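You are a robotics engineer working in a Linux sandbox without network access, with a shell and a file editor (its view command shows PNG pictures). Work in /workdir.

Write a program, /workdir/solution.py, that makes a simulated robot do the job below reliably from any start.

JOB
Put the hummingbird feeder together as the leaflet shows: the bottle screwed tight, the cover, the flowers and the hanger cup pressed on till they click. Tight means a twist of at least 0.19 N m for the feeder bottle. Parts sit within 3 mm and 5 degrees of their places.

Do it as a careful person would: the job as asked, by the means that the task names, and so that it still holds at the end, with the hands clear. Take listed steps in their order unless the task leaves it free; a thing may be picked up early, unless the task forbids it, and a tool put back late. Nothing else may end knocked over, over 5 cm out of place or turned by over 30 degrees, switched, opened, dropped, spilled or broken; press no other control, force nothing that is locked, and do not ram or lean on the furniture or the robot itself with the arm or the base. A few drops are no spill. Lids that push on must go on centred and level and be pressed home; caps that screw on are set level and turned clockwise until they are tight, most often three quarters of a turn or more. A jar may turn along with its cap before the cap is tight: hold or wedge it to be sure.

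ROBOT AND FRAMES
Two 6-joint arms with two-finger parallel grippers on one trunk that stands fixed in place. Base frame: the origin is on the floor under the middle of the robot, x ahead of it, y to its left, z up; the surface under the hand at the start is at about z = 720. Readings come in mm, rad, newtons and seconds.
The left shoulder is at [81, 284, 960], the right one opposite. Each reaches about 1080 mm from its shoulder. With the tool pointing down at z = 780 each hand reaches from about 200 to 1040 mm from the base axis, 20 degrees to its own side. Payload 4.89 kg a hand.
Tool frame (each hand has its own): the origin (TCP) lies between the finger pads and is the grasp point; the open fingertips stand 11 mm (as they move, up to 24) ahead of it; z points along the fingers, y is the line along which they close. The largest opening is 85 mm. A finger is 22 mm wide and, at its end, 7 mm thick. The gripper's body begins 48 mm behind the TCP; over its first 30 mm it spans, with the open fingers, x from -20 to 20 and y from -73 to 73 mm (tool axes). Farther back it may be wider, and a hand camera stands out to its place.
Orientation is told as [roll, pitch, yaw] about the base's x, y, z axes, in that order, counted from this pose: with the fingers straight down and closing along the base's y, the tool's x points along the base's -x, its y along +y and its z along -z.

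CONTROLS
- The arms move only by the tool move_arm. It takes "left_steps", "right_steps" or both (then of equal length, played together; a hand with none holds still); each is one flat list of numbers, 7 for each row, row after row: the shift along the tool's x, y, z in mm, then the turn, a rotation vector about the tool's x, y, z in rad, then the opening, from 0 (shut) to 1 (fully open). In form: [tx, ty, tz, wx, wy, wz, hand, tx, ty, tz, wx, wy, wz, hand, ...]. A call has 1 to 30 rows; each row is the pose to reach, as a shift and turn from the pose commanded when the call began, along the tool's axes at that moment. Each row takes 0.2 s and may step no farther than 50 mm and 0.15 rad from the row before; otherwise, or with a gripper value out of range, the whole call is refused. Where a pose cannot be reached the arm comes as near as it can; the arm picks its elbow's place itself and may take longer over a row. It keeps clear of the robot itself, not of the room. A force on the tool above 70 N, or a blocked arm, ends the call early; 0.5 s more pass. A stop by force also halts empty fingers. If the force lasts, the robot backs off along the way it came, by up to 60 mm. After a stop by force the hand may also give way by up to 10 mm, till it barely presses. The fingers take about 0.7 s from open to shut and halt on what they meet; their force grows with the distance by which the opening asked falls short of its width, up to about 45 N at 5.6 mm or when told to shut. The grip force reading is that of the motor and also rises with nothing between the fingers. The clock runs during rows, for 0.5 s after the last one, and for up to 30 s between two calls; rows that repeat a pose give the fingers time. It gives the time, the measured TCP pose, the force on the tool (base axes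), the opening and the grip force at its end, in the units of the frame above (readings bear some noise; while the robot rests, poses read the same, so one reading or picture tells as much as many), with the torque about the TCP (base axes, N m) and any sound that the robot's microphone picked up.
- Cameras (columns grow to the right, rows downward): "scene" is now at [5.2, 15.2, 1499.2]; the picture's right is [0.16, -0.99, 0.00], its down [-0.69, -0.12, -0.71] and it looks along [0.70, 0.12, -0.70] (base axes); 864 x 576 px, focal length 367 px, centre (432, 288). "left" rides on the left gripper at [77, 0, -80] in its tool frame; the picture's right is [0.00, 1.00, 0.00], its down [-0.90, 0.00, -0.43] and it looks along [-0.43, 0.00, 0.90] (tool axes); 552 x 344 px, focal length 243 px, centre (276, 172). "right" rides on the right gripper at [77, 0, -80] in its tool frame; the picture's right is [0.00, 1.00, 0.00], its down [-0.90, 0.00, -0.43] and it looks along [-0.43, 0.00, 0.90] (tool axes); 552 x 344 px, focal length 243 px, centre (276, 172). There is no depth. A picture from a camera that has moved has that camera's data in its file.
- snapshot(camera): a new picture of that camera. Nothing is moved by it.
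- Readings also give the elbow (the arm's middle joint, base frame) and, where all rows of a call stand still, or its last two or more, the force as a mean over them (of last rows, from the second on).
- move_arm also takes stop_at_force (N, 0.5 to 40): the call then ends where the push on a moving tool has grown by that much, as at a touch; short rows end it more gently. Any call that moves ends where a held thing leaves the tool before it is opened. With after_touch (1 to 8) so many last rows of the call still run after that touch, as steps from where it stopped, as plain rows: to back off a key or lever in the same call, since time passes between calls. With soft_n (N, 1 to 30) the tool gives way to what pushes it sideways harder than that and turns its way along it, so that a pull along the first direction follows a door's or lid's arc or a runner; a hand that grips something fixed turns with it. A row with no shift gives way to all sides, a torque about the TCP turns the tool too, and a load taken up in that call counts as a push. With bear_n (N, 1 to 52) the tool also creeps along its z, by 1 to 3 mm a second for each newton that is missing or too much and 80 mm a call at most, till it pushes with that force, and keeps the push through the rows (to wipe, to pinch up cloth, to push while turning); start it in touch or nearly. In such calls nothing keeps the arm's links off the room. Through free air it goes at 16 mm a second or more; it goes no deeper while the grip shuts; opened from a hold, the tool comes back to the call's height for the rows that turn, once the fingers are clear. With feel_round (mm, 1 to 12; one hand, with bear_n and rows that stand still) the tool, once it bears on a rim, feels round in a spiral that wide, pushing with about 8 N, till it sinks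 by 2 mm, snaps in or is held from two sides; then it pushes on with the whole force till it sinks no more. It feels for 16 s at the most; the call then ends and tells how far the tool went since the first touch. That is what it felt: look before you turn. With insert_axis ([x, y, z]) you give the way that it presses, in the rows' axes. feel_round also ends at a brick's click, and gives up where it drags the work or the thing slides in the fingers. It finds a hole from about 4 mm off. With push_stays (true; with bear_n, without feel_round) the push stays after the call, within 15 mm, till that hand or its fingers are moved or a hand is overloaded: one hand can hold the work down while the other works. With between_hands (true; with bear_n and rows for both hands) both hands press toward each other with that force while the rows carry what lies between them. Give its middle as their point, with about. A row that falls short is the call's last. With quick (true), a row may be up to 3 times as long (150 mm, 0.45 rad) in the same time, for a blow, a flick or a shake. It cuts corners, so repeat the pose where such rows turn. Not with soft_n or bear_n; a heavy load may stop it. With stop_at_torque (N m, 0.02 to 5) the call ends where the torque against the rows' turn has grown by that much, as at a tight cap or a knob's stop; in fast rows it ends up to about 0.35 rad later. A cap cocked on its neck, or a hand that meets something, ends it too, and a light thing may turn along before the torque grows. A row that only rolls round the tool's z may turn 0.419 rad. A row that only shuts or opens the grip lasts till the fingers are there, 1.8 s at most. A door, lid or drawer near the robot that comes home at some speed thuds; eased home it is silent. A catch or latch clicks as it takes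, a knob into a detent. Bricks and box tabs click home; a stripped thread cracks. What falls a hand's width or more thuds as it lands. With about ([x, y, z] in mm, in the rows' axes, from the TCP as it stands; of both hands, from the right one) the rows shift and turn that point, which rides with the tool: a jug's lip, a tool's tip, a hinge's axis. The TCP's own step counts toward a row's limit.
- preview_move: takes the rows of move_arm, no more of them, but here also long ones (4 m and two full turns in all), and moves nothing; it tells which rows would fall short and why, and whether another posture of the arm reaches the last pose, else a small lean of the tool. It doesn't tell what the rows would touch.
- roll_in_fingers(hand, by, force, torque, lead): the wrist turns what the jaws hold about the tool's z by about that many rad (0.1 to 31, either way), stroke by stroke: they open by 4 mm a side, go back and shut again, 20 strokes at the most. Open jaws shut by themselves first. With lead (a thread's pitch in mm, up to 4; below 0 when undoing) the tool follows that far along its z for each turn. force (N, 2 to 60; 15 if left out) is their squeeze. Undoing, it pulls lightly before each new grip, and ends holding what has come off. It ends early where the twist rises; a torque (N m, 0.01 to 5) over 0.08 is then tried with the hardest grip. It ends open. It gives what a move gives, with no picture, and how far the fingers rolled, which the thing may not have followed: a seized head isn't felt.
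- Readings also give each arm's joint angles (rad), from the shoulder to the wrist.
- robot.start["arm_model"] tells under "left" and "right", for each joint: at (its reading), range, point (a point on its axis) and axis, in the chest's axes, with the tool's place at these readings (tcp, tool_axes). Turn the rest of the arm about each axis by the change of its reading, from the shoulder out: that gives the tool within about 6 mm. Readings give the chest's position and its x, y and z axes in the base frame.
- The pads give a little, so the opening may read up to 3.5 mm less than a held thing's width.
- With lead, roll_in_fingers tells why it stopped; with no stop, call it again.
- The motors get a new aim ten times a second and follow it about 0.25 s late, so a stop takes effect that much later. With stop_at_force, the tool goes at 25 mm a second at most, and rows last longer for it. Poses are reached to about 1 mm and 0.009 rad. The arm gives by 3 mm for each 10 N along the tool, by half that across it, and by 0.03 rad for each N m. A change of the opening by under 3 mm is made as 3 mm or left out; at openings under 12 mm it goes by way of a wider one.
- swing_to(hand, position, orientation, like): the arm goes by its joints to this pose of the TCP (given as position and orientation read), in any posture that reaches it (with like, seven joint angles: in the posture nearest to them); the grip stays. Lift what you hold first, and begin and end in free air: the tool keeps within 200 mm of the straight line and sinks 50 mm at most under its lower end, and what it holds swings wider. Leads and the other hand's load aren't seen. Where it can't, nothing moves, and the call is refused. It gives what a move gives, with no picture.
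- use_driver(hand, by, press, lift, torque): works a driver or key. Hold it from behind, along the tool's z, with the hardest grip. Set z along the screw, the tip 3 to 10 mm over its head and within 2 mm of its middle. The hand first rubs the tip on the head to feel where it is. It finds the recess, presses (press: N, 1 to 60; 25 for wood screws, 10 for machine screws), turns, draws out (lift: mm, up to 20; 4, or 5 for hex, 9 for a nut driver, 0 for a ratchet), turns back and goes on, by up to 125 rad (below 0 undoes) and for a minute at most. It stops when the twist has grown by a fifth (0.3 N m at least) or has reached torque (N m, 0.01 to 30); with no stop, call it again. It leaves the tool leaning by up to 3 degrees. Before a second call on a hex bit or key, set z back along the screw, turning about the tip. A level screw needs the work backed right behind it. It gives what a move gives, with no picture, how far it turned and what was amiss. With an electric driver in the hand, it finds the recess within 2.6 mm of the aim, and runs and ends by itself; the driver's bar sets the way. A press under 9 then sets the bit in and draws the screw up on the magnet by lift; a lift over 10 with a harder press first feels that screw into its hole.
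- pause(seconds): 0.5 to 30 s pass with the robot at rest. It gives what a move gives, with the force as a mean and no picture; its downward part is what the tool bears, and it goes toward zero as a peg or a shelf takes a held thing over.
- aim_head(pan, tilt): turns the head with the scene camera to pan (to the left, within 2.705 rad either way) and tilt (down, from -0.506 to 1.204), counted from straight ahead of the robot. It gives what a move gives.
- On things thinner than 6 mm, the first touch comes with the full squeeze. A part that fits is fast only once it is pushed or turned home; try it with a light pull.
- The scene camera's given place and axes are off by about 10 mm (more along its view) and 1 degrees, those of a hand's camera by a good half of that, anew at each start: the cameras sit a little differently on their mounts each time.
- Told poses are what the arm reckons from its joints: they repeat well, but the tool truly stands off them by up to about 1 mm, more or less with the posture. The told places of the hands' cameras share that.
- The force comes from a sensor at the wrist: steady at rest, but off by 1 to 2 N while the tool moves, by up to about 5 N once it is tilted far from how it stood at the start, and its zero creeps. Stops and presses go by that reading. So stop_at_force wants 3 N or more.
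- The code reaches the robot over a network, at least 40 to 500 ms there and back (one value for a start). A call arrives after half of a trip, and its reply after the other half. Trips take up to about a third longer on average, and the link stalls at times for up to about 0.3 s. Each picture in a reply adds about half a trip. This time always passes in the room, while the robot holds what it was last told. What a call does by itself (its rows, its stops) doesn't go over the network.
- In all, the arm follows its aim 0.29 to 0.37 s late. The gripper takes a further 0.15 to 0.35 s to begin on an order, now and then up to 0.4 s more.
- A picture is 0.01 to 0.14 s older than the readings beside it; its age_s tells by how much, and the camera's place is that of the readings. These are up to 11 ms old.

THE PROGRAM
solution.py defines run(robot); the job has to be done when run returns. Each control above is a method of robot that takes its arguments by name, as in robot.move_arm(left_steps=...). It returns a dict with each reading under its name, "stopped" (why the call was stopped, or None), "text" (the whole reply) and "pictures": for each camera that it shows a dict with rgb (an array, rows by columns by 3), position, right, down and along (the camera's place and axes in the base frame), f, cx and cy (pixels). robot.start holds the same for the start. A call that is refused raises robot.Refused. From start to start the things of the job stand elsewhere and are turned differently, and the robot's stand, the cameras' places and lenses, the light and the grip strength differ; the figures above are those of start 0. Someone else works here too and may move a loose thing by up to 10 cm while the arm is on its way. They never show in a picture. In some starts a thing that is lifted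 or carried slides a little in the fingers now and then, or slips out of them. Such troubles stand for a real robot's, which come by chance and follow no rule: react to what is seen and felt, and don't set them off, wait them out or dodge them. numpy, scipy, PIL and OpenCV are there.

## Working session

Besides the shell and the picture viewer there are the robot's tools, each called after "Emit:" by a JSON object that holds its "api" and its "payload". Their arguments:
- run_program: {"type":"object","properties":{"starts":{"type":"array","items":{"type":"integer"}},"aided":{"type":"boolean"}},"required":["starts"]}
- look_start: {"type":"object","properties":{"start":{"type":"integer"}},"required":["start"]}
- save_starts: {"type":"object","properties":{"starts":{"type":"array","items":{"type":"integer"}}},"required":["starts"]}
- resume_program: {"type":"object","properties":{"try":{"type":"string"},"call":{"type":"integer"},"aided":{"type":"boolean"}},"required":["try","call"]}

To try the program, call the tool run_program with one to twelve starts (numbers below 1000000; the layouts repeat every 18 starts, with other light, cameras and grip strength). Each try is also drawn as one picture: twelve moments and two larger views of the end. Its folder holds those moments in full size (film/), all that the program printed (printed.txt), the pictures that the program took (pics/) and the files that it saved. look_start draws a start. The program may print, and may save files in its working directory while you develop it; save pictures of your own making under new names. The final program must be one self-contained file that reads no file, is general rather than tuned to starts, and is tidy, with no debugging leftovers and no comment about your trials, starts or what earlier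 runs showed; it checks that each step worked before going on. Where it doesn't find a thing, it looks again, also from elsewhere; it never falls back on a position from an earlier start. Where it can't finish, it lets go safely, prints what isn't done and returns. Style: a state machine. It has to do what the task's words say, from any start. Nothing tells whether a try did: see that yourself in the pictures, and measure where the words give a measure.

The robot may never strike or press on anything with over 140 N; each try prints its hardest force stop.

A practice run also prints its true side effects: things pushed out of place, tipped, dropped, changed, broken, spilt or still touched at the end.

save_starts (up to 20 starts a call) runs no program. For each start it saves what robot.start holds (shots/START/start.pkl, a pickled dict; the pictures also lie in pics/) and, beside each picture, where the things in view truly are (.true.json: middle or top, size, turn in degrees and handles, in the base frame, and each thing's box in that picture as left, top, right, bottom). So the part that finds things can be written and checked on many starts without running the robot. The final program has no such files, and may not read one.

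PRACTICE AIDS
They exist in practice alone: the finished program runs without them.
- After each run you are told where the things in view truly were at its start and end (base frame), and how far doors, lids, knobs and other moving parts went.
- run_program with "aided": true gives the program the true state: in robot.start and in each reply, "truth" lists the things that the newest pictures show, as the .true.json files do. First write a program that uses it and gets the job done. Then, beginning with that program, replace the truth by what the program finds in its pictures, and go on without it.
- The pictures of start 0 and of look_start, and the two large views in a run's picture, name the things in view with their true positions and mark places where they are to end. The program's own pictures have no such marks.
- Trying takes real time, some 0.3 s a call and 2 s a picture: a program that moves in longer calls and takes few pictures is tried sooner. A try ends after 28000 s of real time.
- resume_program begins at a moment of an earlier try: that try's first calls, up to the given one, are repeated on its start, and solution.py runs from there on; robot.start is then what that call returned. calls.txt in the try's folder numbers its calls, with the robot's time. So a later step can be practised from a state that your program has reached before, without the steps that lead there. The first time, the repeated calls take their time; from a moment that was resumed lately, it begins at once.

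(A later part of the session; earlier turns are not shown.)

View /tmp/r1.png

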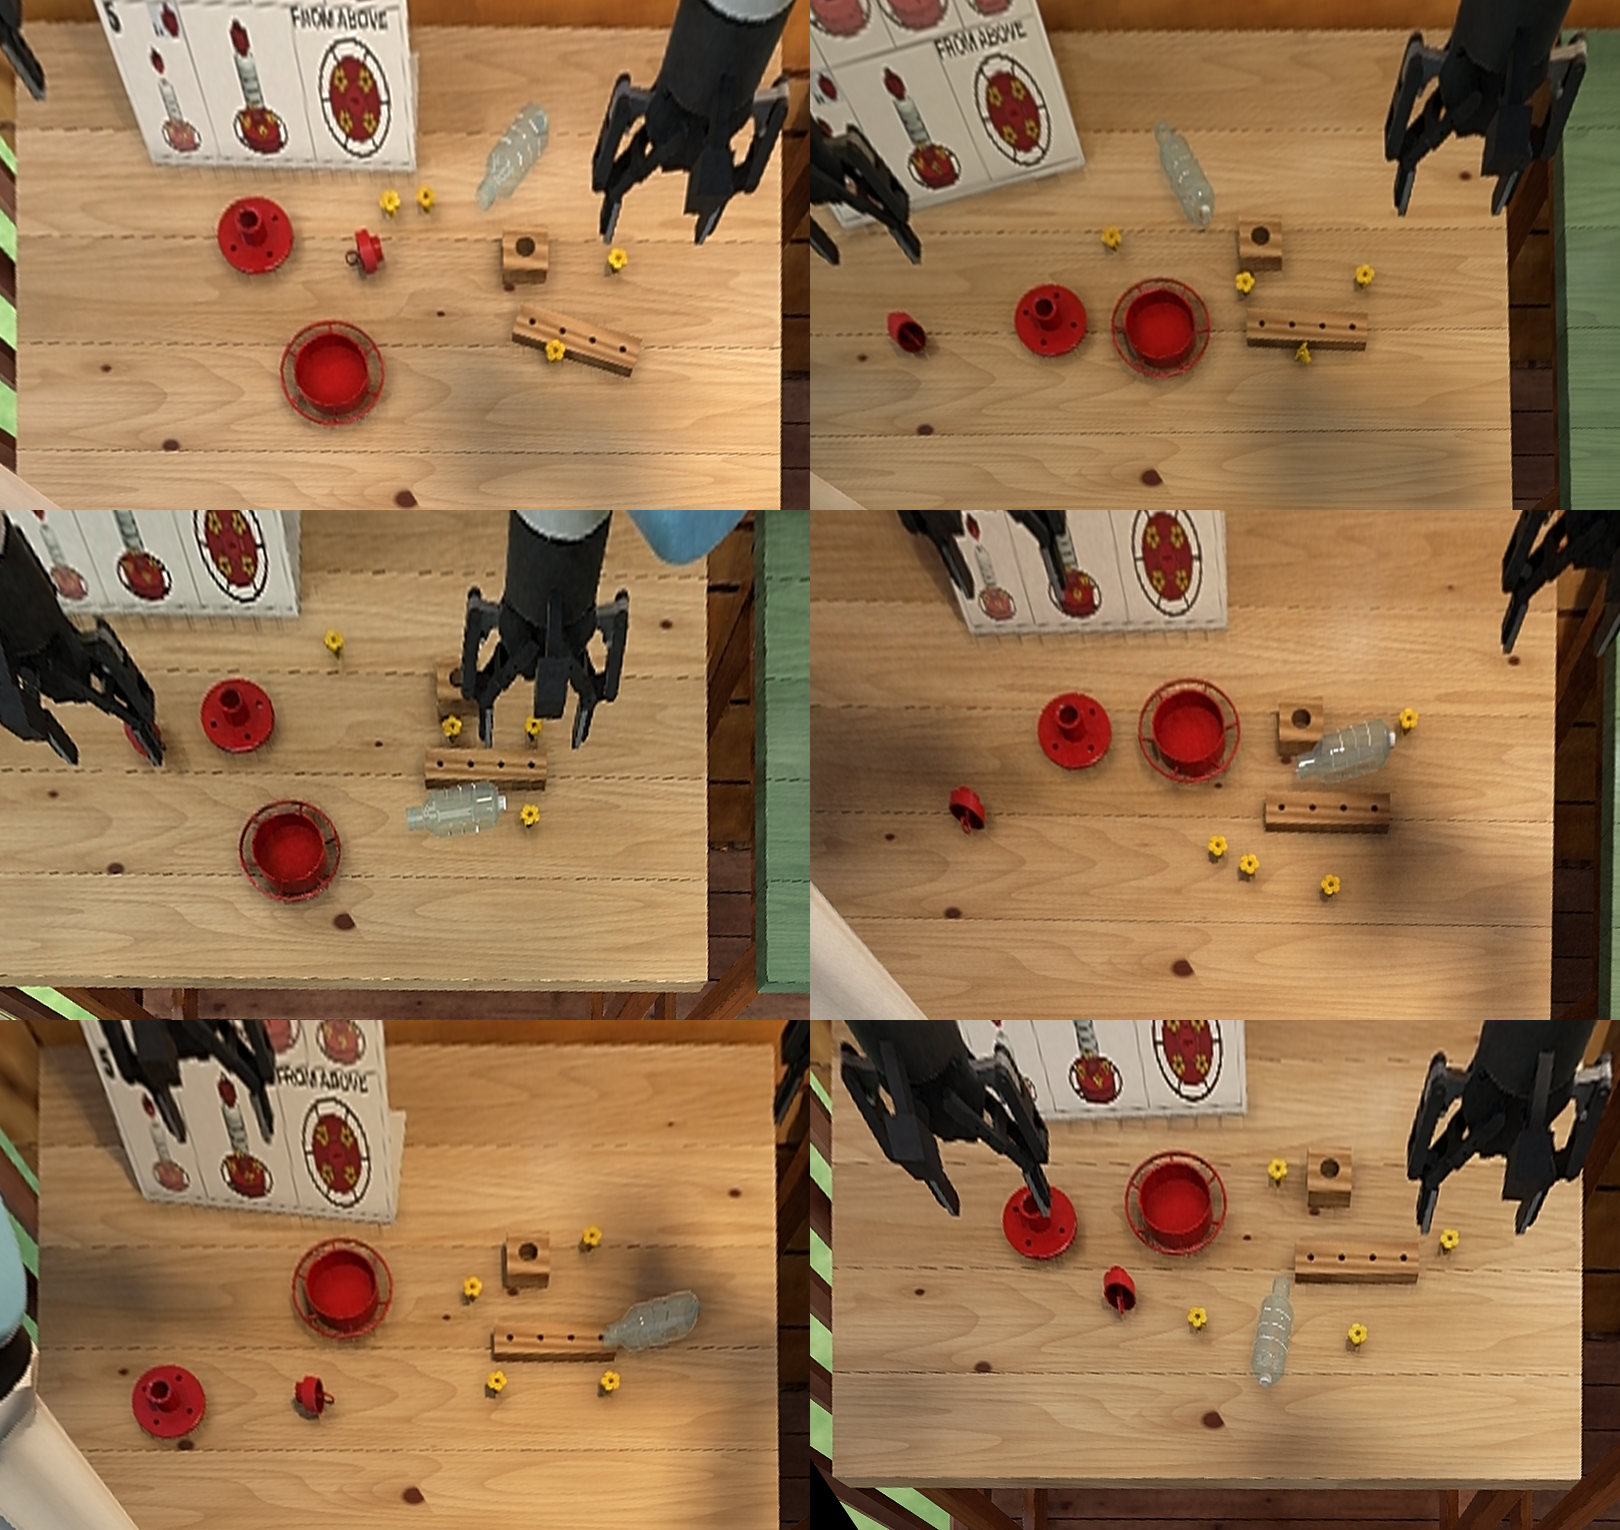

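View /tmp/r2.png

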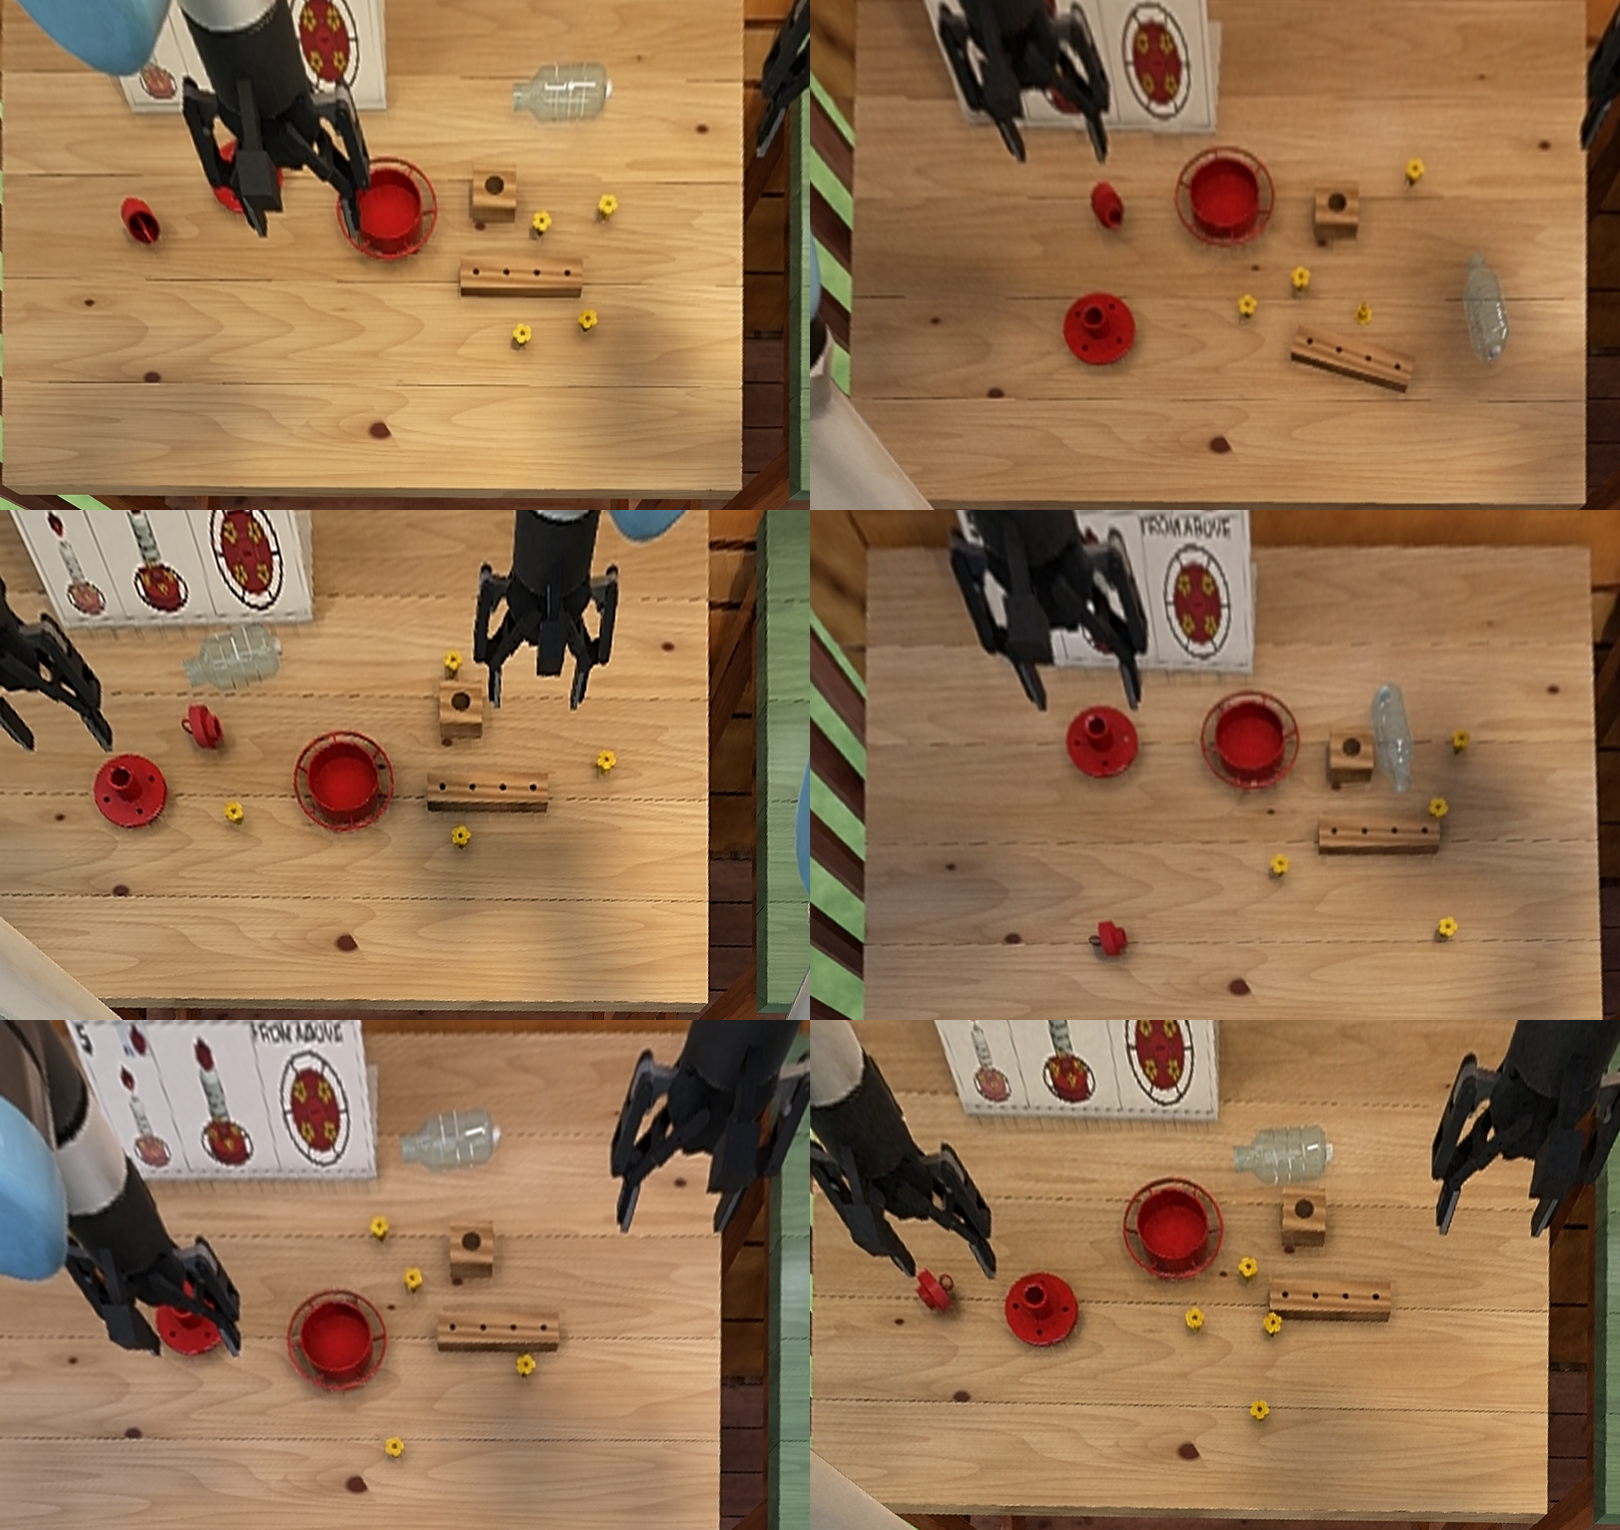

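```bash
cd /workdir; mkdir -p dev; cat > dev/base0.py <<'E'
import numpy as np, pickle, time, os, sys
from scipy.spatial.transform import Rotation as Rot
R0=np.diag([-1.,1.,-1.])
def R_of(rpy): return Rot.from_euler('xyz',rpy).as_matrix()@R0
def rpy_of(R): return Rot.from_matrix(R@R0).as_euler('xyz')
def Rz(a): return Rot.from_rotvec([0,0,a]).as_matrix()
def Ry(a): return Rot.from_rotvec([0,a,0]).as_matrix()
def Rx(a): return Rot.from_rotvec([a,0,0]).as_matrix()
class Bot:
    def __init__(s,robot):
        s.r=robot; s.last=robot.start; s.cmd={}; s.g={}
        for h in('left','right'):
            s.cmd[h]=s.pose(h); s.g[h]=min(1,s.last[h+'_finger_gap']/85)
        s.log=[]
    def pose(s,h): return np.array(s.last[h+'_position'],float),R_of(s.last[h+'_orientation'])
    def take(s,rep):
        s.last={**s.last,**rep}; return rep
    def go(s,h,p=None,R=None,g=None,v=45,w=0.14,hold=0,**kw):
        p0,Rr=s.cmd[h]
        p=p0 if p is None else np.array(p,float); R=Rr if R is None else R
        if g is not None: s.g[h]=g
        while True:
            p0,Rr=s.cmd[h]
            d=Rr.T@(p-p0); rv=Rot.from_matrix(Rr.T@R).as_rotvec()
            n=max(1,int(np.ceil(max(np.linalg.norm(d)/v,np.linalg.norm(rv)/w))))
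            m=min(n,30-hold)
            rows=[[*(d*min(k,m)/n),*(rv*min(k,m)/n),s.g[h]] for k in range(1,m+1+hold)]
            rep=s.take(s.r.move_arm(**{h+'_steps':[float(x) for r in rows for x in r]},**kw))
            s.cmd[h]=(p0+Rr@d*m/n,Rr@Rot.from_rotvec(rv*m/n).as_matrix())
            if rep['stopped'] or 'bear_n' in kw or 'soft_n' in kw:
                s.cmd[h]=s.pose(h); return rep
            if m==n: return rep
    def snap(s,c,tag=''):
        rep=s.r.snapshot(camera=c)
        pic=rep['pictures'][c]
        s.log.append(dict(tag=tag,cam=c,pic=pic,pose={h:s.pose(h) for h in('left','right')},truth=rep.get('truth'),gap={h:s.last[h+'_finger_gap'] for h in('left','right')}))
        return pic
    def save(s,n='log.pkl'): pickle.dump(s.log,open(n,'wb'))
E
cat dev/base0.py > solution.py; cat >> solution.py <<'E'
def run(robot):
    b=Bot(robot)
    print(os.getcwd(), dir(robot))
    T=robot.start['truth']; print(T)
    rep=b.go('left',b.cmd['left'][0]+[0,0,10])
    print(rep.keys(), rep['text'], rep['pictures'].keys())
    def look(h,c,yaw,pitch,dist,tag):
        # camera axis goes through c, camera at distance dist
        R=Rz(yaw)@Ry(pitch)@R0
        p=np.array(c)-R@(np.array([77,0,-80])+dist*np.array([-.43,0,.9]))
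        b.go(h,p,R); b.snap(h,tag)
        print(tag,np.round(p),b.last[h+'_position'],b.last['stopped'])
    for name,c in [('cover',[624,499,736]),('cup',[800,313,744]),('dish',[889,127,733]),('bottle',[685,131,748])]:
        for yaw in (-1.3,0,1.3):
            look('left',c,yaw,0,165 if name!='dish' else 185,name)
        look('left',c,0,0.44,200,name)
        b.go('left',b.cmd['left'][0]+[0,0,50],R0)
    b.go('left',[600,400,950],R0)
    for yaw in (-1.3,0,1.3):
        look('right',[672,-232,732],yaw,0,135,'flower')
    look('right',[672,-232,732],0,-0.7,135,'flower')
    b.go('right',[640,-232,850],R0)
    look('right',[860,-70,732],0,0,150,'bblock')
    b.save()
E
```

```text
(no output)
```

Emit:
{"api": "run_program", "payload": {"starts": [0], "aided": true}}

```text
start 0: the program ran to its end; ended at 91 s after 49 calls; force stops 0; side effects: hf block was pushed out of place; picture: runs/002_start0/film.png
truly, at the start (base frame, mm): feeder dish middle [889.0, 127.0, 733.0], turned -84.0 degrees; feeder cover middle [624.0, 499.0, 736.0], turned 126.0 degrees; feeder flower middle [762.0, 29.0, 732.0], turned 82.0 degrees; feeder flower middle [931.0, -176.0, 732.0], turned 179.0 degrees; feeder flower middle [880.0, -151.0, 732.0], turned -11.0 degrees; feeder flower middle [672.0, -232.0, 732.0], turned 130.0 degrees; feeder bottle middle [685.0, 131.0, 748.0], turned -125.0 degrees; hanger cup middle [800.0, 313.0, 744.0], turned -146.0 degrees; flower block middle [725.0, -115.0, 729.0], turned -90.0 degrees; bottle block middle [860.0, -70.0, 732.0], turned -90.0 degrees
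truly, at the end (base frame, mm): feeder dish middle [889.0, 127.0, 733.0], turned -84.0 degrees; feeder cover middle [624.0, 499.0, 736.0], turned 126.0 degrees; feeder flower middle [762.0, 29.0, 732.0], turned 82.0 degrees; feeder flower middle [931.0, -176.0, 732.0], turned 179.0 degrees; feeder flower middle [880.0, -151.0, 732.0], turned -11.0 degrees; feeder bottle middle [685.0, 131.0, 748.0], turned -125.0 degrees; bottle block middle [860.0, -70.0, 732.0], turned -90.0 degrees; flower block middle [701.0, -170.0, 729.0], turned -95.0 degrees
z': [720.0, 738.0]}, {'name': 'bottle block', 'centre': [860.0, -70.0, 732.0], 'size': [70.0, 70.0, 24.0], 'yaw': -90.0, 'tilt': 0, 'foot_top_z': [720.0, 744.0]}]
dict_keys(['stopped', 'text', 'clock', 'left_position', 'left_orientation', 'left_contact_force', 'left_torque', 'left_finger_gap', 'left_grip_force', 'left_joint angles', 'left_elbow', 'right_position', 'right_orientation', 'right_contact_force', 'right_torque', 'right_finger_gap', 'right_grip_force', 'right_joint angles', 'right_elbow', "left joints allow a turn about the tool's z of", 'chest position', 'chest axes', 'head pan, tilt', 'truth', 'pictures']) clock: 1.1
left_position: [588.6, 366.0, 981.0]
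left_orientation: [0.0, 0.0, 0.0]
left_contact_force: [0.1, 0.4, -0.5]
left_torque: [-0.03, 0.01, -0.01]
left_finger_gap: 85.2
left_grip_force: 0.1
left_joint angles: [-0.154, 0.131, 0.0, 1.855, 1.986, 1.571, -0.154]
left_elbow: [115.8, 422.0, 1381.1]
right_position: [646.7, -290.9, 1060.9]
right_orientation: [0.0, -0.001, -0.002]
right_contact_force: [0.1, -0.4, 0.2]
right_torque: [0.04, 0.02, 0.0]
right_finger_gap: 85.2
right_grip_force: 0.2
right_joint angles: [-0.009, 0.237, 0.0, 1.515, 1.752, 1.571, -0.007]
right_elbow: [160.1, -414.0, 1372.9]
left joints allow a turn about the tool's z of: [2.793, -3.142]
chest position: [-0.0, 0.1, 960.0]
chest axes: [[1.0, 0.0, 0.0], [0.0, 1.0, 0.0], [0.0, 0.0, 1.0]]
head pan, tilt: [0.166, 0.777] dict_keys([])
cover [626. 493. 804.] [625.6, 493.5, 804.0] None
cover [630. 499. 804.] [630.0, 498.7, 804.4] None
cover [626. 505. 804.] [625.8, 505.2, 804.2] None
cover [658. 499. 830.] [658.5, 498.8, 829.9] None
cup [802. 307. 812.] [801.5, 306.6, 812.0] None
cup [806. 313. 812.] [805.7, 312.9, 812.3] None
cup [802. 319. 812.] [801.6, 319.2, 812.3] None
cup [834. 313. 838.] [834.3, 313.3, 837.8] None
dish [888. 129. 820.] [888.1, 129.6, 818.6] None
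dish [886. 127. 820.] [886.6, 127.5, 819.1] None
dish [888. 125. 820.] [887.9, 124.9, 819.1] None
dish [923. 127. 827.] [899.5, 125.4, 821.7] None
bottle [687. 125. 816.] [750.9, -40.9, 750.2] None
bottle [691. 131. 816.] [748.0, -32.8, 744.7] None
bottle [687. 137. 816.] [740.0, -32.6, 744.6] None
bottle [719. 131. 842.] [761.9, -19.3, 777.9] None
flower [ 677. -250.  774.] [677.2, -249.8, 773.1] None
flower [ 691. -232.  774.] [691.2, -231.8, 773.7] None
flower [ 677. -214.  774.] [676.7, -213.5, 773.4] None
flower [ 660. -232.  776.] [659.2, -232.4, 776.6] None
bblock [872. -70. 787.] [871.9, -69.6, 787.0] None
```

```bash
cd /workdir; ls runs runs/002_start0 runs/002_start0/pics | head -80; head -c 600 runs/002_start0/printed.txt; echo; head -8 runs/002_start0/calls.txt | cut -c1-300; python3 -c "
import pickle,numpy as np
from PIL import Image
L=pickle.load(open('runs/002_start0/log.pkl','rb'))
ims=[l['pic']['rgb'] for l in L]
print(len(ims))
Image.fromarray(np.vstack([np.hstack([ims[i][:,100:452] for i in range(k,k+4)]) for k in (0,4,8,16)])).save('/tmp/a.png')
"
```

```text
runs:
002_start0

runs/002_start0:
calls.txt
film
film.png
log.pkl
pics
printed.txt
solution.py

runs/002_start0/pics:
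000_left.json
000_left.png
000_right.json
000_right.png
000_scene.json
000_scene.png
003_left.json
003_left.png
006_left.json
006_left.png
008_left.json
008_left.png
011_left.json
011_left.png
015_left.json
015_left.png
017_left.json
017_left.png
020_left.json
020_left.png
022_left.json
022_left.png
026_left.json
026_left.png
029_left.json
029_left.png
031_left.json
031_left.png
034_left.json
034_left.png
038_left.json
038_left.png
040_left.json
040_left.png
043_left.json
043_left.png
045_left.json
045_left.png
051_right.json
051_right.png
053_right.json
053_right.png
056_right.json
056_right.png
058_right.json
058_right.png
062_right.json
062_right.png
/workdir/runs/002_start0 ['Refused', '__class__', '__delattr__', '__dict__', '__dir__', '__doc__', '__eq__', '__firstlineno__', '__format__', '__ge__', '__getattr__', '__getattribute__', '__getstate__', '__gt__', '__hash__', '__init__', '__init_subclass__', '__le__', '__lt__', '__module__', '__ne__', '__new__', '__reduce__', '__reduce_ex__', '__repr__', '__setattr__', '__sizeof__', '__static_attributes__', '__str__', '__subclasshook__', '__weakref__', '_answer', '_n', 'start']
[{'name': 'feeder dish', 'centre': [889.0, 127.0, 733.0], 'size': [167.0, 166.0, 26.0], 'yaw': -84.0, 'tilt': 0, 'foot
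1 1.1 s move_arm
2 4.2 s move_arm
3 4.6 s snapshot
4 7.9 s move_arm
5 8.4 s snapshot
6 11.6 s move_arm
7 12.1 s snapshot
8 15.4 s move_arm
21
```

View /tmp/a.png

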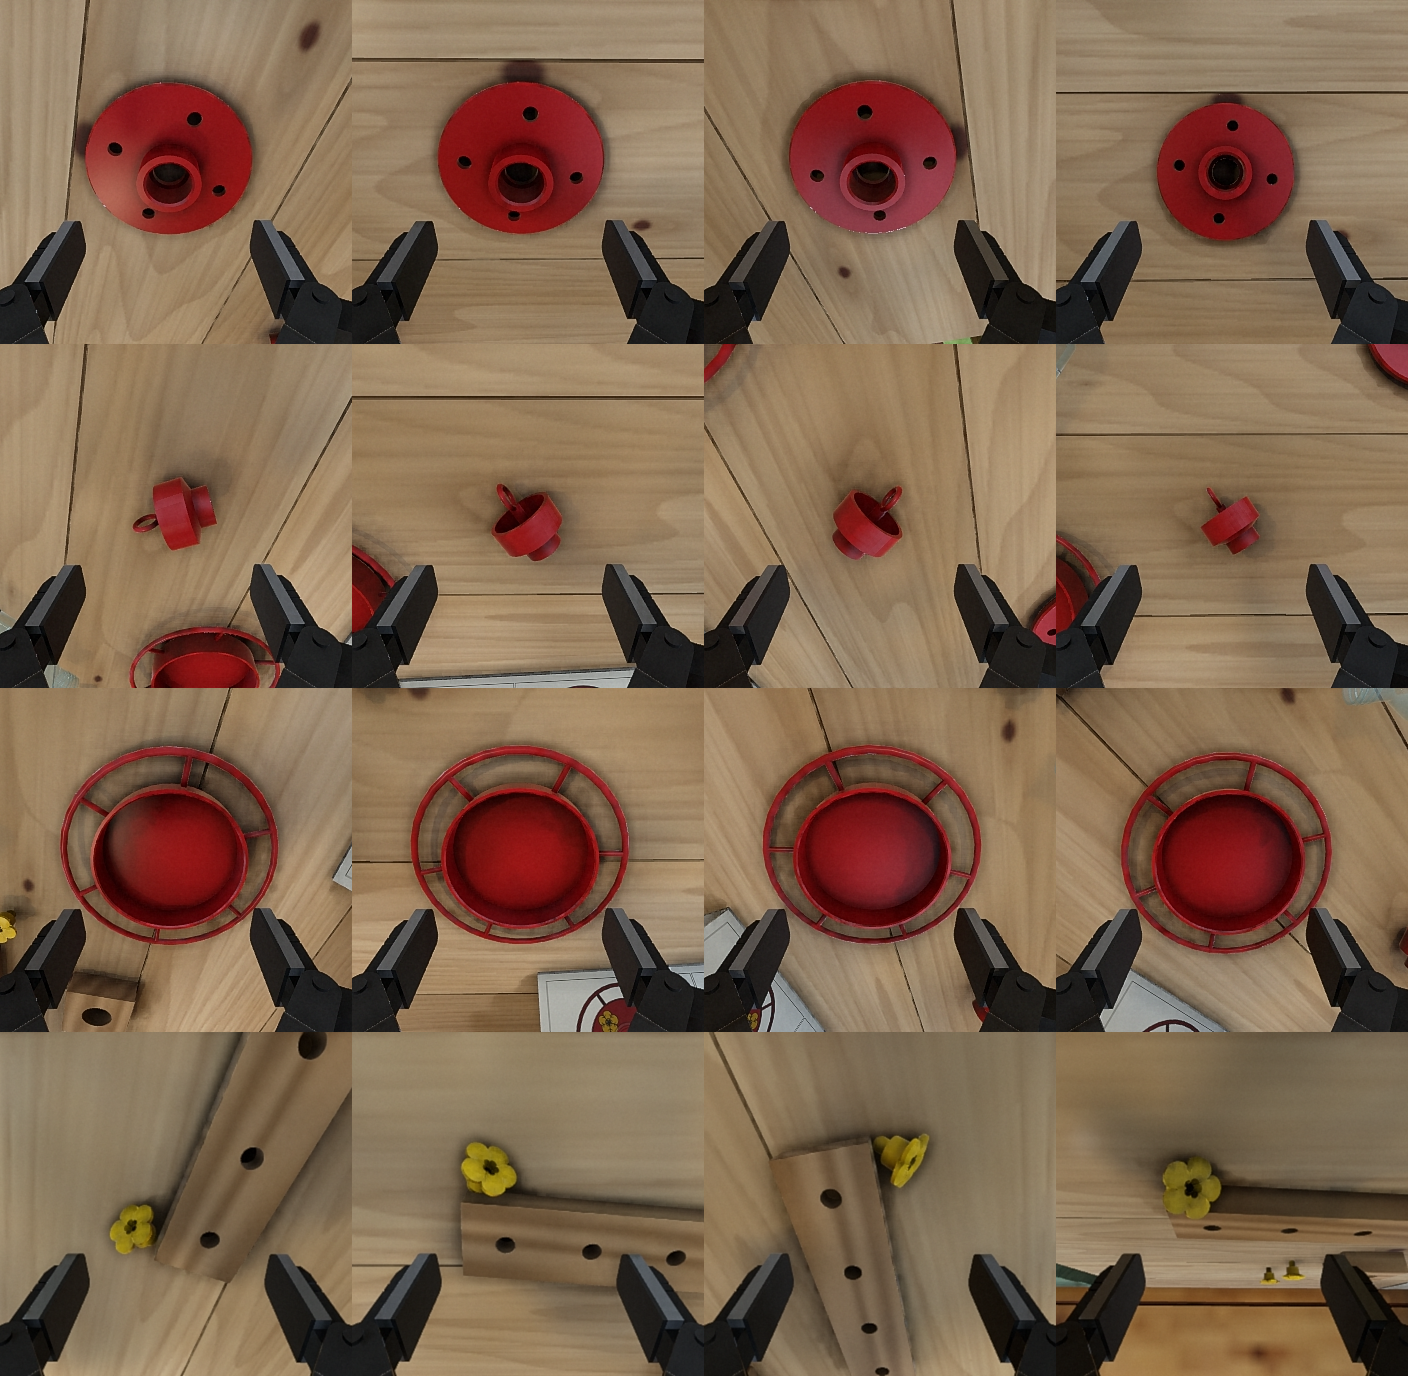

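View /workdir/runs/002_start0/film.png

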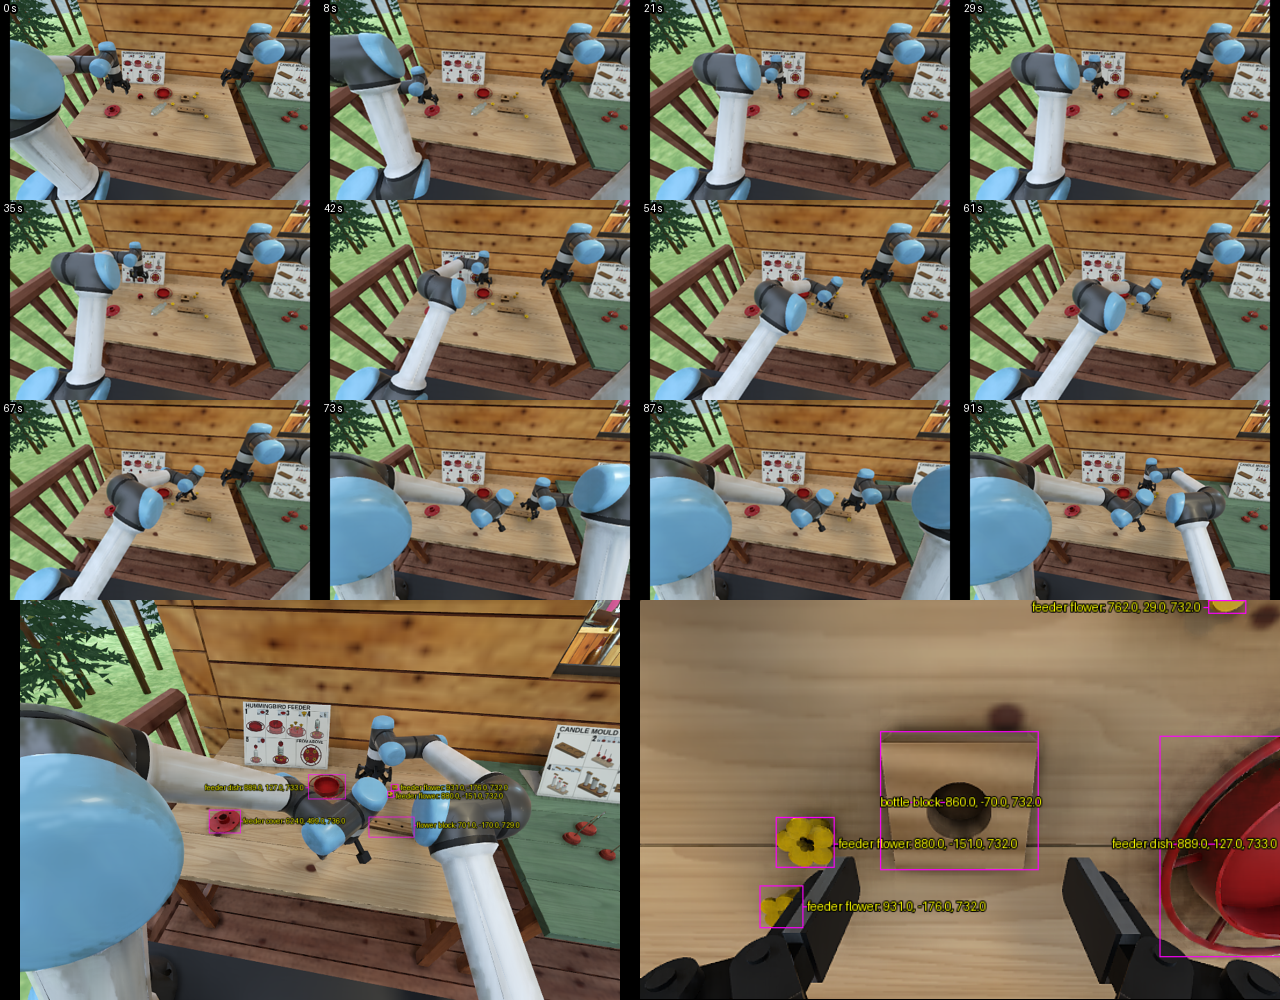

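```bash
cd /workdir; python3 -c "
import pickle,numpy as np
for s in (0,1,4,9):
    st=pickle.load(open(f'shots/{s}/start.pkl','rb'))
    for h in ('left','right'):
        m=st['arm_model'][h]
        P=np.array(m['point']);A=np.array(m['axis'])
        print(h,m['at'],P[0],m['range'][0])
        # link geometry
        q=m['at']; n=A[1]
        rad=np.cross(n,[0,0,1])
        print('  ',[ (round((p-P[0])@rad,1),round((p-P[0])@n,1),round(p[2],1)) for p in list(P)+[np.array(m['tcp'])]])
    print([ (c,p['f'],p['cx'],p['cy']) for c,p in st['pictures'].items()])
" | sed 's/np.float64//g'
```

```text
left [-0.15341, 0.14155, 0.0, 1.87152, 2.01341, 1.57097, -0.15359] [ 60. 420.   0.] [-2.96706, 2.96706]
   [((0.0), (0.0), (0.0)), ((-0.0), (-138.0), (0.0)), ((-0.0), (-138.0), (0.0)), ((59.9), (-7.0), (420.8)), ((414.2), (-7.0), (253.0)), ((414.2), (-134.0), (253.0)), ((514.2), (-134.0), (153.0)), ((514.2), (-134.0), (11.0))]
right [-0.00785, 0.23702, 0.0, 1.51407, 1.75196, 1.57097, -0.00628] [  60. -420.    0.] [-2.96706, 2.96706]
   [((0.0), (0.0), (0.0)), ((0.0), (138.0), (0.0)), ((0.0), (138.0), (0.0)), ((99.8), (7.0), (413.1)), ((485.5), (6.9), (342.9)), ((485.5), (133.9), (342.9)), ((585.6), (133.9), (243.0)), ((585.7), (133.9), (100.9))]
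[('scene', 366.6, 432.0, 288.0), ('right', 243.3, 276.0, 172.0), ('left', 243.3, 276.0, 172.0)]
left [-0.18274, 0.21188, 0.0, 1.79437, 2.00573, 1.57027, -0.18239] [ 60. 420.   0.] [-2.96706, 2.96706]
   [((0.0), (0.0), (0.0)), ((0.0), (-138.0), (0.0)), ((0.0), (-138.0), (0.0)), ((89.3), (-7.0), (415.5)), ((444.8), (-7.0), (250.2)), ((444.8), (-134.0), (250.2)), ((544.8), (-134.1), (150.2)), ((544.7), (-134.2), (8.1))]
right [0.22218, 0.31817, 0.0, 1.57324, 1.89037, 1.5701, 0.22253] [  60. -420.    0.] [-2.96706, 2.96706]
   [((0.0), (0.0), (0.0)), ((0.0), (138.0), (0.0)), ((0.0), (138.0), (0.0)), ((132.9), (7.0), (403.7)), ((505.0), (7.0), (280.1)), ((504.9), (134.0), (280.1)), ((604.8), (134.1), (180.0)), ((604.6), (134.2), (38.0))]
[('scene', 328.0, 432.0, 288.0), ('right', 243.3, 276.0, 172.0), ('left', 243.3, 276.0, 172.0)]
left [0.25656, 0.32009, 0.0, 1.41354, 1.73381, 1.57062, 0.25674] [ 60. 420.   0.] [-2.96706, 2.96706]
   [((0.0), (0.0), (0.0)), ((0.0), (-138.0), (0.0)), ((0.0), (-138.0), (0.0)), ((133.8), (-7.0), (403.4)), ((520.5), (-7.0), (339.9)), ((520.6), (-134.0), (339.9)), ((620.6), (-134.0), (239.9)), ((620.6), (-134.0), (97.8))]
right [-0.1323, 0.32463, 0.0, 1.4474, 1.77448, 1.57272, -0.13299] [  60. -420.    0.] [-2.96706, 2.96706]
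   [((0.0), (0.0), (0.0)), ((-0.0), (138.0), (0.0)), ((-0.0), (138.0), (0.0)), ((135.6), (7.0), (402.8)), ((519.6), (7.0), (324.4)), ((519.7), (134.0), (324.4)), ((619.9), (133.8), (224.7)), ((620.2), (133.6), (82.6))]
[('scene', 350.7, 432.0, 288.0), ('right', 243.3, 276.0, 172.0), ('left', 243.3, 276.0, 172.0)]
left [0.00419, 0.33947, 0.0, 1.48248, 1.82352, 1.57062, 0.00471] [ 60. 420.   0.] [-2.96706, 2.96706]
   [((0.0), (0.0), (0.0)), ((-0.0), (-138.0), (0.0)), ((-0.0), (-138.0), (0.0)), ((141.5), (-7.0), (400.7)), ((521.2), (-7.0), (303.3)), ((521.3), (-134.0), (303.3)), ((621.4), (-134.1), (203.5)), ((621.7), (-134.1), (61.4))]
right [0.04067, 0.20909, 0.0, 1.6263, 1.83696, 1.5701, 0.04084] [  60. -420.    0.] [-2.96706, 2.96706]
   [((0.0), (0.0), (0.0)), ((0.0), (138.0), (0.0)), ((0.0), (138.0), (0.0)), ((88.3), (7.0), (415.7)), ((466.6), (7.0), (313.2)), ((466.5), (134.0), (313.2)), ((566.7), (134.1), (213.4)), ((567.0), (134.2), (71.4))]
[('scene', 435.3, 432.0, 288.0), ('right', 243.3, 276.0, 172.0), ('left', 243.3, 276.0, 172.0)]
```

```bash
cd /workdir; cat > dev/base0.py <<'E'
import numpy as np, pickle, time, os, sys
from scipy.spatial.transform import Rotation as Rot
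R0=np.diag([-1.,1.,-1.])
SIDE={'left':1,'right':-1}
def R_of(rpy): return Rot.from_euler('xyz',rpy).as_matrix()@R0
def rpy_of(R): return Rot.from_matrix(R@R0).as_euler('xyz')
def Rz(a): c,s=np.cos(a),np.sin(a); return np.array([[c,-s,0],[s,c,0],[0,0,1.]])
def Ry(a): c,s=np.cos(a),np.sin(a); return np.array([[c,0,s],[0,1.,0],[-s,0,c]])
def Rx(a): c,s=np.cos(a),np.sin(a); return np.array([[1.,0,0],[0,c,-s],[0,s,c]])
def fk(h,q):
    s=SIDE[h]; A=Rz(-s*q[0]); th=q[1]+q[2]-q[3]
    R=A@Ry(th)@Rx(s*(q[4]-np.pi/2))@Rz(s*q[5])@R0
    W=np.array([425*np.sin(q[1])+392*np.sin(q[1]+q[2])+100*np.cos(th),-134*s,425*np.cos(q[1])+392*np.cos(q[1]+q[2])-100*np.sin(th)])
    return np.array([60,420*s,960])+A@W+242*R[:,2],R
def ik(h,p,R):
    s=SIDE[h]; W=np.array(p)-242*R[:,2]-[60,420*s,960]
    d=np.hypot(W[0],W[1])
    phi=np.arctan2(W[1],W[0])+s*np.arcsin(134/d)
    M=Rz(-phi)@R@R0
    al=np.arcsin(-M[1,2]); th=np.arctan2(M[0,2],M[2,2]); ga=np.arctan2(M[1,0],M[1,1])
    r=np.sqrt(d*d-134**2)-100*np.cos(th); z=W[2]+100*np.sin(th)
    c=(r*r+z*z-425**2-392**2)/(2*425*392)
    if abs(c)>0.99: return None
    e=np.arccos(c); q1=np.arctan2(r,z)-np.arctan2(392*np.sin(e),425+392*c)
    return np.array([-s*phi,q1,e,q1+e-th,np.pi/2+s*al,s*ga])
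class Bot:
    def __init__(s,robot):
        s.r=robot; s.last=dict(robot.start); s.g={}
        for h in('left','right'):
            s.g[h]=min(1,s.last[h+'_finger_gap']/85)
        s.log=[]
    def pose(s,h): return np.array(s.last[h+'_position'],float),R_of(s.last[h+'_orientation'])
    def q(s,h): return np.delete(s.last[h+'_joint angles'],2)
    def take(s,rep):
        s.last={**s.last,**rep}; return rep
    def rows(s,h,poses,**kw):
        p0,Rr=s.pose(h)
        rows=[[*(Rr.T@(p-p0)),*Rot.from_matrix(Rr.T@R).as_rotvec(),s.g[h]] for p,R in poses]
        return s.take(s.r.move_arm(**{h+'_steps':[float(x) for r in rows for x in r]},**kw))
    def go(s,h,p=None,R=None,g=None,v=45,w=0.14,hold=0,**kw):
        p0,Rr=s.pose(h)
        p=p0 if p is None else np.array(p,float); R=Rr if R is None else R
        if ik(h,p,R) is None: print('unreachable',h,p); return None
        if g is not None: s.g[h]=g
        while True:
            p0,Rr=s.pose(h)
            d=p-p0; rv=Rot.from_matrix(Rr.T@R).as_rotvec()
            n=max(1,int(np.ceil(max(np.linalg.norm(d)/v,np.linalg.norm(rv)/w))))
            m=min(n,30-hold)
            rep=s.rows(h,[(p0+d*min(k,m)/n,Rr@Rot.from_rotvec(rv*min(k,m)/n).as_matrix()) for k in range(1,m+1+hold)],**kw)
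            if rep['stopped'] or m==n: return rep
    def goq(s,h,p,R):
        q1=ik(h,p,R)
        if q1 is None: print('unreachable',h,p); return None
        while True:
            q0=s.q(h); p0,_=s.pose(h)
            n=max(1,int(np.ceil(max(np.linalg.norm(p-p0)/45,np.abs(q1-q0)[3:].sum()/0.14+abs(q1[0]-q0[0])/.14))))
            m=min(n,20)
            rep=s.rows(h,[(p0+(p-p0)*k/n,fk(h,q0+(q1-q0)*k/n)[1]) for k in range(1,m+1)])
            if rep['stopped'] or m==n: return rep
    def grip(s,h,g):
        s.g[h]=g
        return s.take(s.r.move_arm(**{h+'_steps':[0,0,0,0,0,0,float(g)]}))
    def snap(s,c,tag=''):
        rep=s.r.snapshot(camera=c)
        pic=rep['pictures'][c]
        s.log.append(dict(tag=tag,cam=c,pic=pic,pose={h:s.pose(h) for h in('left','right')},truth=rep.get('truth'),gap={h:s.last[h+'_finger_gap'] for h in('left','right')}))
        return pic
    def st(s,h,tag=''):
        L=s.last
        print(tag,'t',L['clock'],L[h+'_position'],L[h+'_orientation'],'F',L[h+'_contact_force'],'T',L[h+'_torque'],'gap',L[h+'_finger_gap'],L[h+'_grip_force'],L['stopped'])
    def look(s,h,c,yaw,pitch,dist,tag):
        R=Rz(yaw)@Ry(pitch)@R0
        p=np.array(c)-R@(np.array([77,0,-80])+dist*np.array([-.43,0,.9]))
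        if s.goq(h,p,R) is None: return
        s.snap(h,tag)
        print(tag,np.round(p,1),s.last[h+'_position'],s.last['stopped'])
    def save(s,n='log.pkl'): pickle.dump(s.log,open(n,'wb'))
E
cat dev/base0.py > solution.py; cat >> solution.py <<'E'
def run(robot):
    b=Bot(robot)
    for h in SIDE: print(fk(h,b.q(h))[0],b.pose(h)[0],ik(h,*b.pose(h)),b.q(h))
    c=[624,499,736]
    for yaw in (-2.6,-1.3,0,1.3,2.6):
        b.look('left',c,yaw,0,150,'cover')
    b.look('left',c,1.3,0.44,200,'cover')
    b.look('left',c,0,0.44,260,'cover')
    b.look('left',c,0,0.44,150,'cover')
    b.look('left',c,-0.6,-0.75,190,'cover')
    b.go('left',b.pose('left')[0]+[0,0,80])
    b.goq('left',np.array([700,400,900.]),R0)
    c=[800,313,744]
    b.look('left',c,-0.98,0,135,'cup')
    b.look('left',c,-0.98,0.44,135,'cup')
    b.look('left',c,0.59,-0.6,150,'cup')
    b.look('left',c,-0.98,-0.6,150,'cup')
    b.look('left',c,-2.55,-0.3,150,'cup')
    b.go('left',b.pose('left')[0]+[0,0,80])
    b.goq('left',np.array([700,200,900.]),R0)
    c=[685,131,748]
    for yaw in (-2.18,-0.61,0.96): b.look('left',c,yaw,0,170,'bottle')
    b.look('left',c,-0.61,0.44,170,'bottle')
    b.look('left',c,0.96,0.44,170,'bottle')
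    b.look('left',c,-0.61,-0.5,190,'bottle')
    b.go('left',b.pose('left')[0]+[0,0,80])
    c=[889,127,733]
    b.look('left',c,-0.3,0,190,'dish')
    b.look('left',c,-0.3,-0.7,230,'dish')
    b.go('left',b.pose('left')[0]+[-50,0,80])
    b.goq('left',np.array([550,400,900.]),R0)
    for g in (1,.7,.4,.2,0):
        b.grip('left',g); b.st('left'); b.snap('left','fingers')
    c=[672,-232,732]
    b.goq('right',np.array([672,-232,880.]),R0)
    for yaw in (-1.3,0,1.3):
        b.look('right',c,yaw,0,125,'flower')
    b.look('right',c,0.5,0.44,110,'flower')
    b.look('right',c,0.3,-0.7,125,'flower')
    b.go('right',b.pose('right')[0]+[0,0,80])
    b.goq('right',np.array([700,-232,900.]),R0)
    b.look('right',[860,-70,732],0,0,150,'bblock')
    b.save()
E
```

```text
(no output)
```

Emit:
{"api": "run_program", "payload": {"starts": [0], "aided": true}}

```text
start 0: the program ran to its end; ended at 176 s after 82 calls; force stops 0; side effects: none; picture: runs/003_start0/film.png
truly, at the start (base frame, mm): feeder dish middle [889.0, 127.0, 733.0], turned -84.0 degrees; feeder cover middle [624.0, 499.0, 736.0], turned 126.0 degrees; feeder flower middle [762.0, 29.0, 732.0], turned 82.0 degrees; feeder flower middle [931.0, -176.0, 732.0], turned 179.0 degrees; feeder flower middle [880.0, -151.0, 732.0], turned -11.0 degrees; feeder flower middle [672.0, -232.0, 732.0], turned 130.0 degrees; feeder bottle middle [685.0, 131.0, 748.0], turned -125.0 degrees; hanger cup middle [800.0, 313.0, 744.0], turned -146.0 degrees; flower block middle [725.0, -115.0, 729.0], turned -90.0 degrees; bottle block middle [860.0, -70.0, 732.0], turned -90.0 degrees
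truly, at the end (base frame, mm): feeder dish middle [889.0, 127.0, 733.0], turned -84.0 degrees; feeder cover middle [624.0, 499.0, 736.0], turned 126.0 degrees; feeder flower middle [762.0, 29.0, 732.0], turned 82.0 degrees; feeder flower middle [931.0, -176.0, 732.0], turned 179.0 degrees; feeder flower middle [906.0, -250.0, 729.0], turned 31.0 degrees; feeder flower middle [672.0, -232.0, 732.0], turned 130.0 degrees; feeder bottle middle [685.0, 131.0, 748.0], turned -125.0 degrees; hanger cup middle [800.0, 313.0, 744.0], turned -146.0 degrees; bottle block middle [860.0, -70.0, 732.0], turned -90.0 degrees; flower block middle [725.0, -115.0, 729.0], turned -90.0 degrees
[589.12789738 366.5810905  971.58772386] [588.8 366.1 971.2] [-0.15326931  0.14160686  1.87081893  2.01242579  1.57079633 -0.15326931] [-0.154  0.141  1.871  2.014  1.571 -0.154]
[ 647.17280606 -291.32856167 1061.4478871 ] [ 646.7 -290.8 1060.8] [-0.00819139  0.23693611  1.51450007  1.75243615  1.57079014 -0.00619138] [-0.009  0.237  1.513  1.752  1.571 -0.007]
cover [613.3 492.6 791. ] [614.1, 493.2, 790.6] None
cover [627.3 487.  791. ] [627.0, 486.4, 791.0] None
cover [636.5 499.  791. ] [636.8, 499.5, 791.6] None
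cover [627.3 511.  791. ] [627.1, 511.2, 790.6] None
cover [613.3 505.4 791. ] [613.7, 504.7, 790.9] None
cover [633.2 532.2 830.3] [633.4, 532.7, 830.4] None
cover [658.1 499.  890.2] [657.8, 499.4, 890.8] None
cover [658.7 499.  780.4] [659.6, 499.1, 780.2] None
cover [570.  536.  799.4] [569.9, 536.4, 799.2] None
cup [810.6 297.3 785.5] [810.9, 297.7, 784.9] None
cup [819.4 284.1 773.5] [818.9, 283.9, 773.6] None
cup [782.8 301.5 796.5] [782.9, 301.7, 796.7] None
cup [788.4 330.2 796.5] [788.3, 330.4, 796.1] None
cup [803.6 315.4 800.2] [803.3, 315.8, 799.9] None
bottle [682.8 127.8 821. ] [682.3, 128.6, 820.4] None
bottle [688.2 128.8 821. ] [688.0, 128.7, 821.5] None
bottle [687.2 134.2 821. ] [687.1, 133.8, 821.1] None
bottle [713.4 111.2 812.4] [713.7, 111.4, 812.2] None
bottle [704.9 159.4 812.4] [704.6, 159.4, 812.9] None
bottle [645.9 158.4 825.6] [646.0, 158.0, 825.1] None
dish [884.5 128.4 824. ] [884.5, 127.8, 824.2] None
dish [794.8 156.1 816. ] [794.9, 156.2, 815.1] None
 t 134.2 [551.0, 400.0, 900.2] [0.002, -0.004, -0.003] F [-0.2, -0.9, 0.0] T [0.15, -0.05, -0.01] gap 85.2 0.0 None
 t 136.7 [551.0, 400.0, 900.2] [0.002, -0.004, -0.003] F [0.1, -1.0, 0.0] T [0.17, -0.01, -0.01] gap 59.2 0.0 None
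 t 139.2 [551.0, 400.0, 900.2] [0.002, -0.004, -0.003] F [-0.1, -0.7, 0.2] T [0.12, -0.03, 0.0] gap 34.5 0.0 None
 t 141.6 [551.0, 400.0, 900.2] [0.002, -0.004, -0.003] F [0.0, -0.8, 0.4] T [0.14, -0.02, 0.0] gap 17.2 0.1 None
 t 143.9 [551.0, 400.0, 900.2] [0.002, -0.004, -0.003] F [0.0, -0.8, -0.3] T [0.14, -0.02, 0.0] gap 0.0 32.6 None
flower [ 678.2 -254.4  764.5] [677.9, -254.9, 764.6] None
flower [ 695.2 -232.   764.5] [695.7, -232.1, 764.1] None
flower [ 678.2 -209.6  764.5] [677.6, -209.0, 765.3] None
flower [ 702.7 -215.2  736.5] [702.9, -215.8, 735.8] None
flower [ 669.  -232.9  771.8] [669.5, -232.9, 771.6] None
bblock [872.5 -70.  787. ] [871.5, -70.0, 786.5] None
```

```bash
cd /workdir; python3 -c "
import pickle,numpy as np,cv2
from PIL import Image
L=pickle.load(open('runs/003_start0/log.pkl','rb'))
print([(i,l['tag']) for i,l in enumerate(L)])
def c(i,w,h,s,cy=172): return cv2.resize(L[i]['pic']['rgb'][cy-h//2:cy+h//2,276-w//2:276+w//2],None,fx=s,fy=s,interpolation=cv2.INTER_CUBIC)
r1=np.hstack([c(i,200,170,2) for i in (7,8,21,32)])
r2=np.hstack([c(i,133,120,3) for i in (9,10,11,13)]); r2=cv2.resize(r2,(1600,360))
r3=np.hstack([c(i,266,170,2) for i in (15,17,19)]); r3=cv2.resize(r3,(1600,340))
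r4=np.hstack([c(i,80,80,5) for i in (27,28,30,31)])
Image.fromarray(np.vstack([r1,r2,r3,r4])).save('/tmp/a.png')
"
```

```text
[(0, 'cover'), (1, 'cover'), (2, 'cover'), (3, 'cover'), (4, 'cover'), (5, 'cover'), (6, 'cover'), (7, 'cover'), (8, 'cover'), (9, 'cup'), (10, 'cup'), (11, 'cup'), (12, 'cup'), (13, 'cup'), (14, 'bottle'), (15, 'bottle'), (16, 'bottle'), (17, 'bottle'), (18, 'bottle'), (19, 'bottle'), (20, 'dish'), (21, 'dish'), (22, 'fingers'), (23, 'fingers'), (24, 'fingers'), (25, 'fingers'), (26, 'fingers'), (27, 'flower'), (28, 'flower'), (29, 'flower'), (30, 'flower'), (31, 'flower'), (32, 'bblock')]
```

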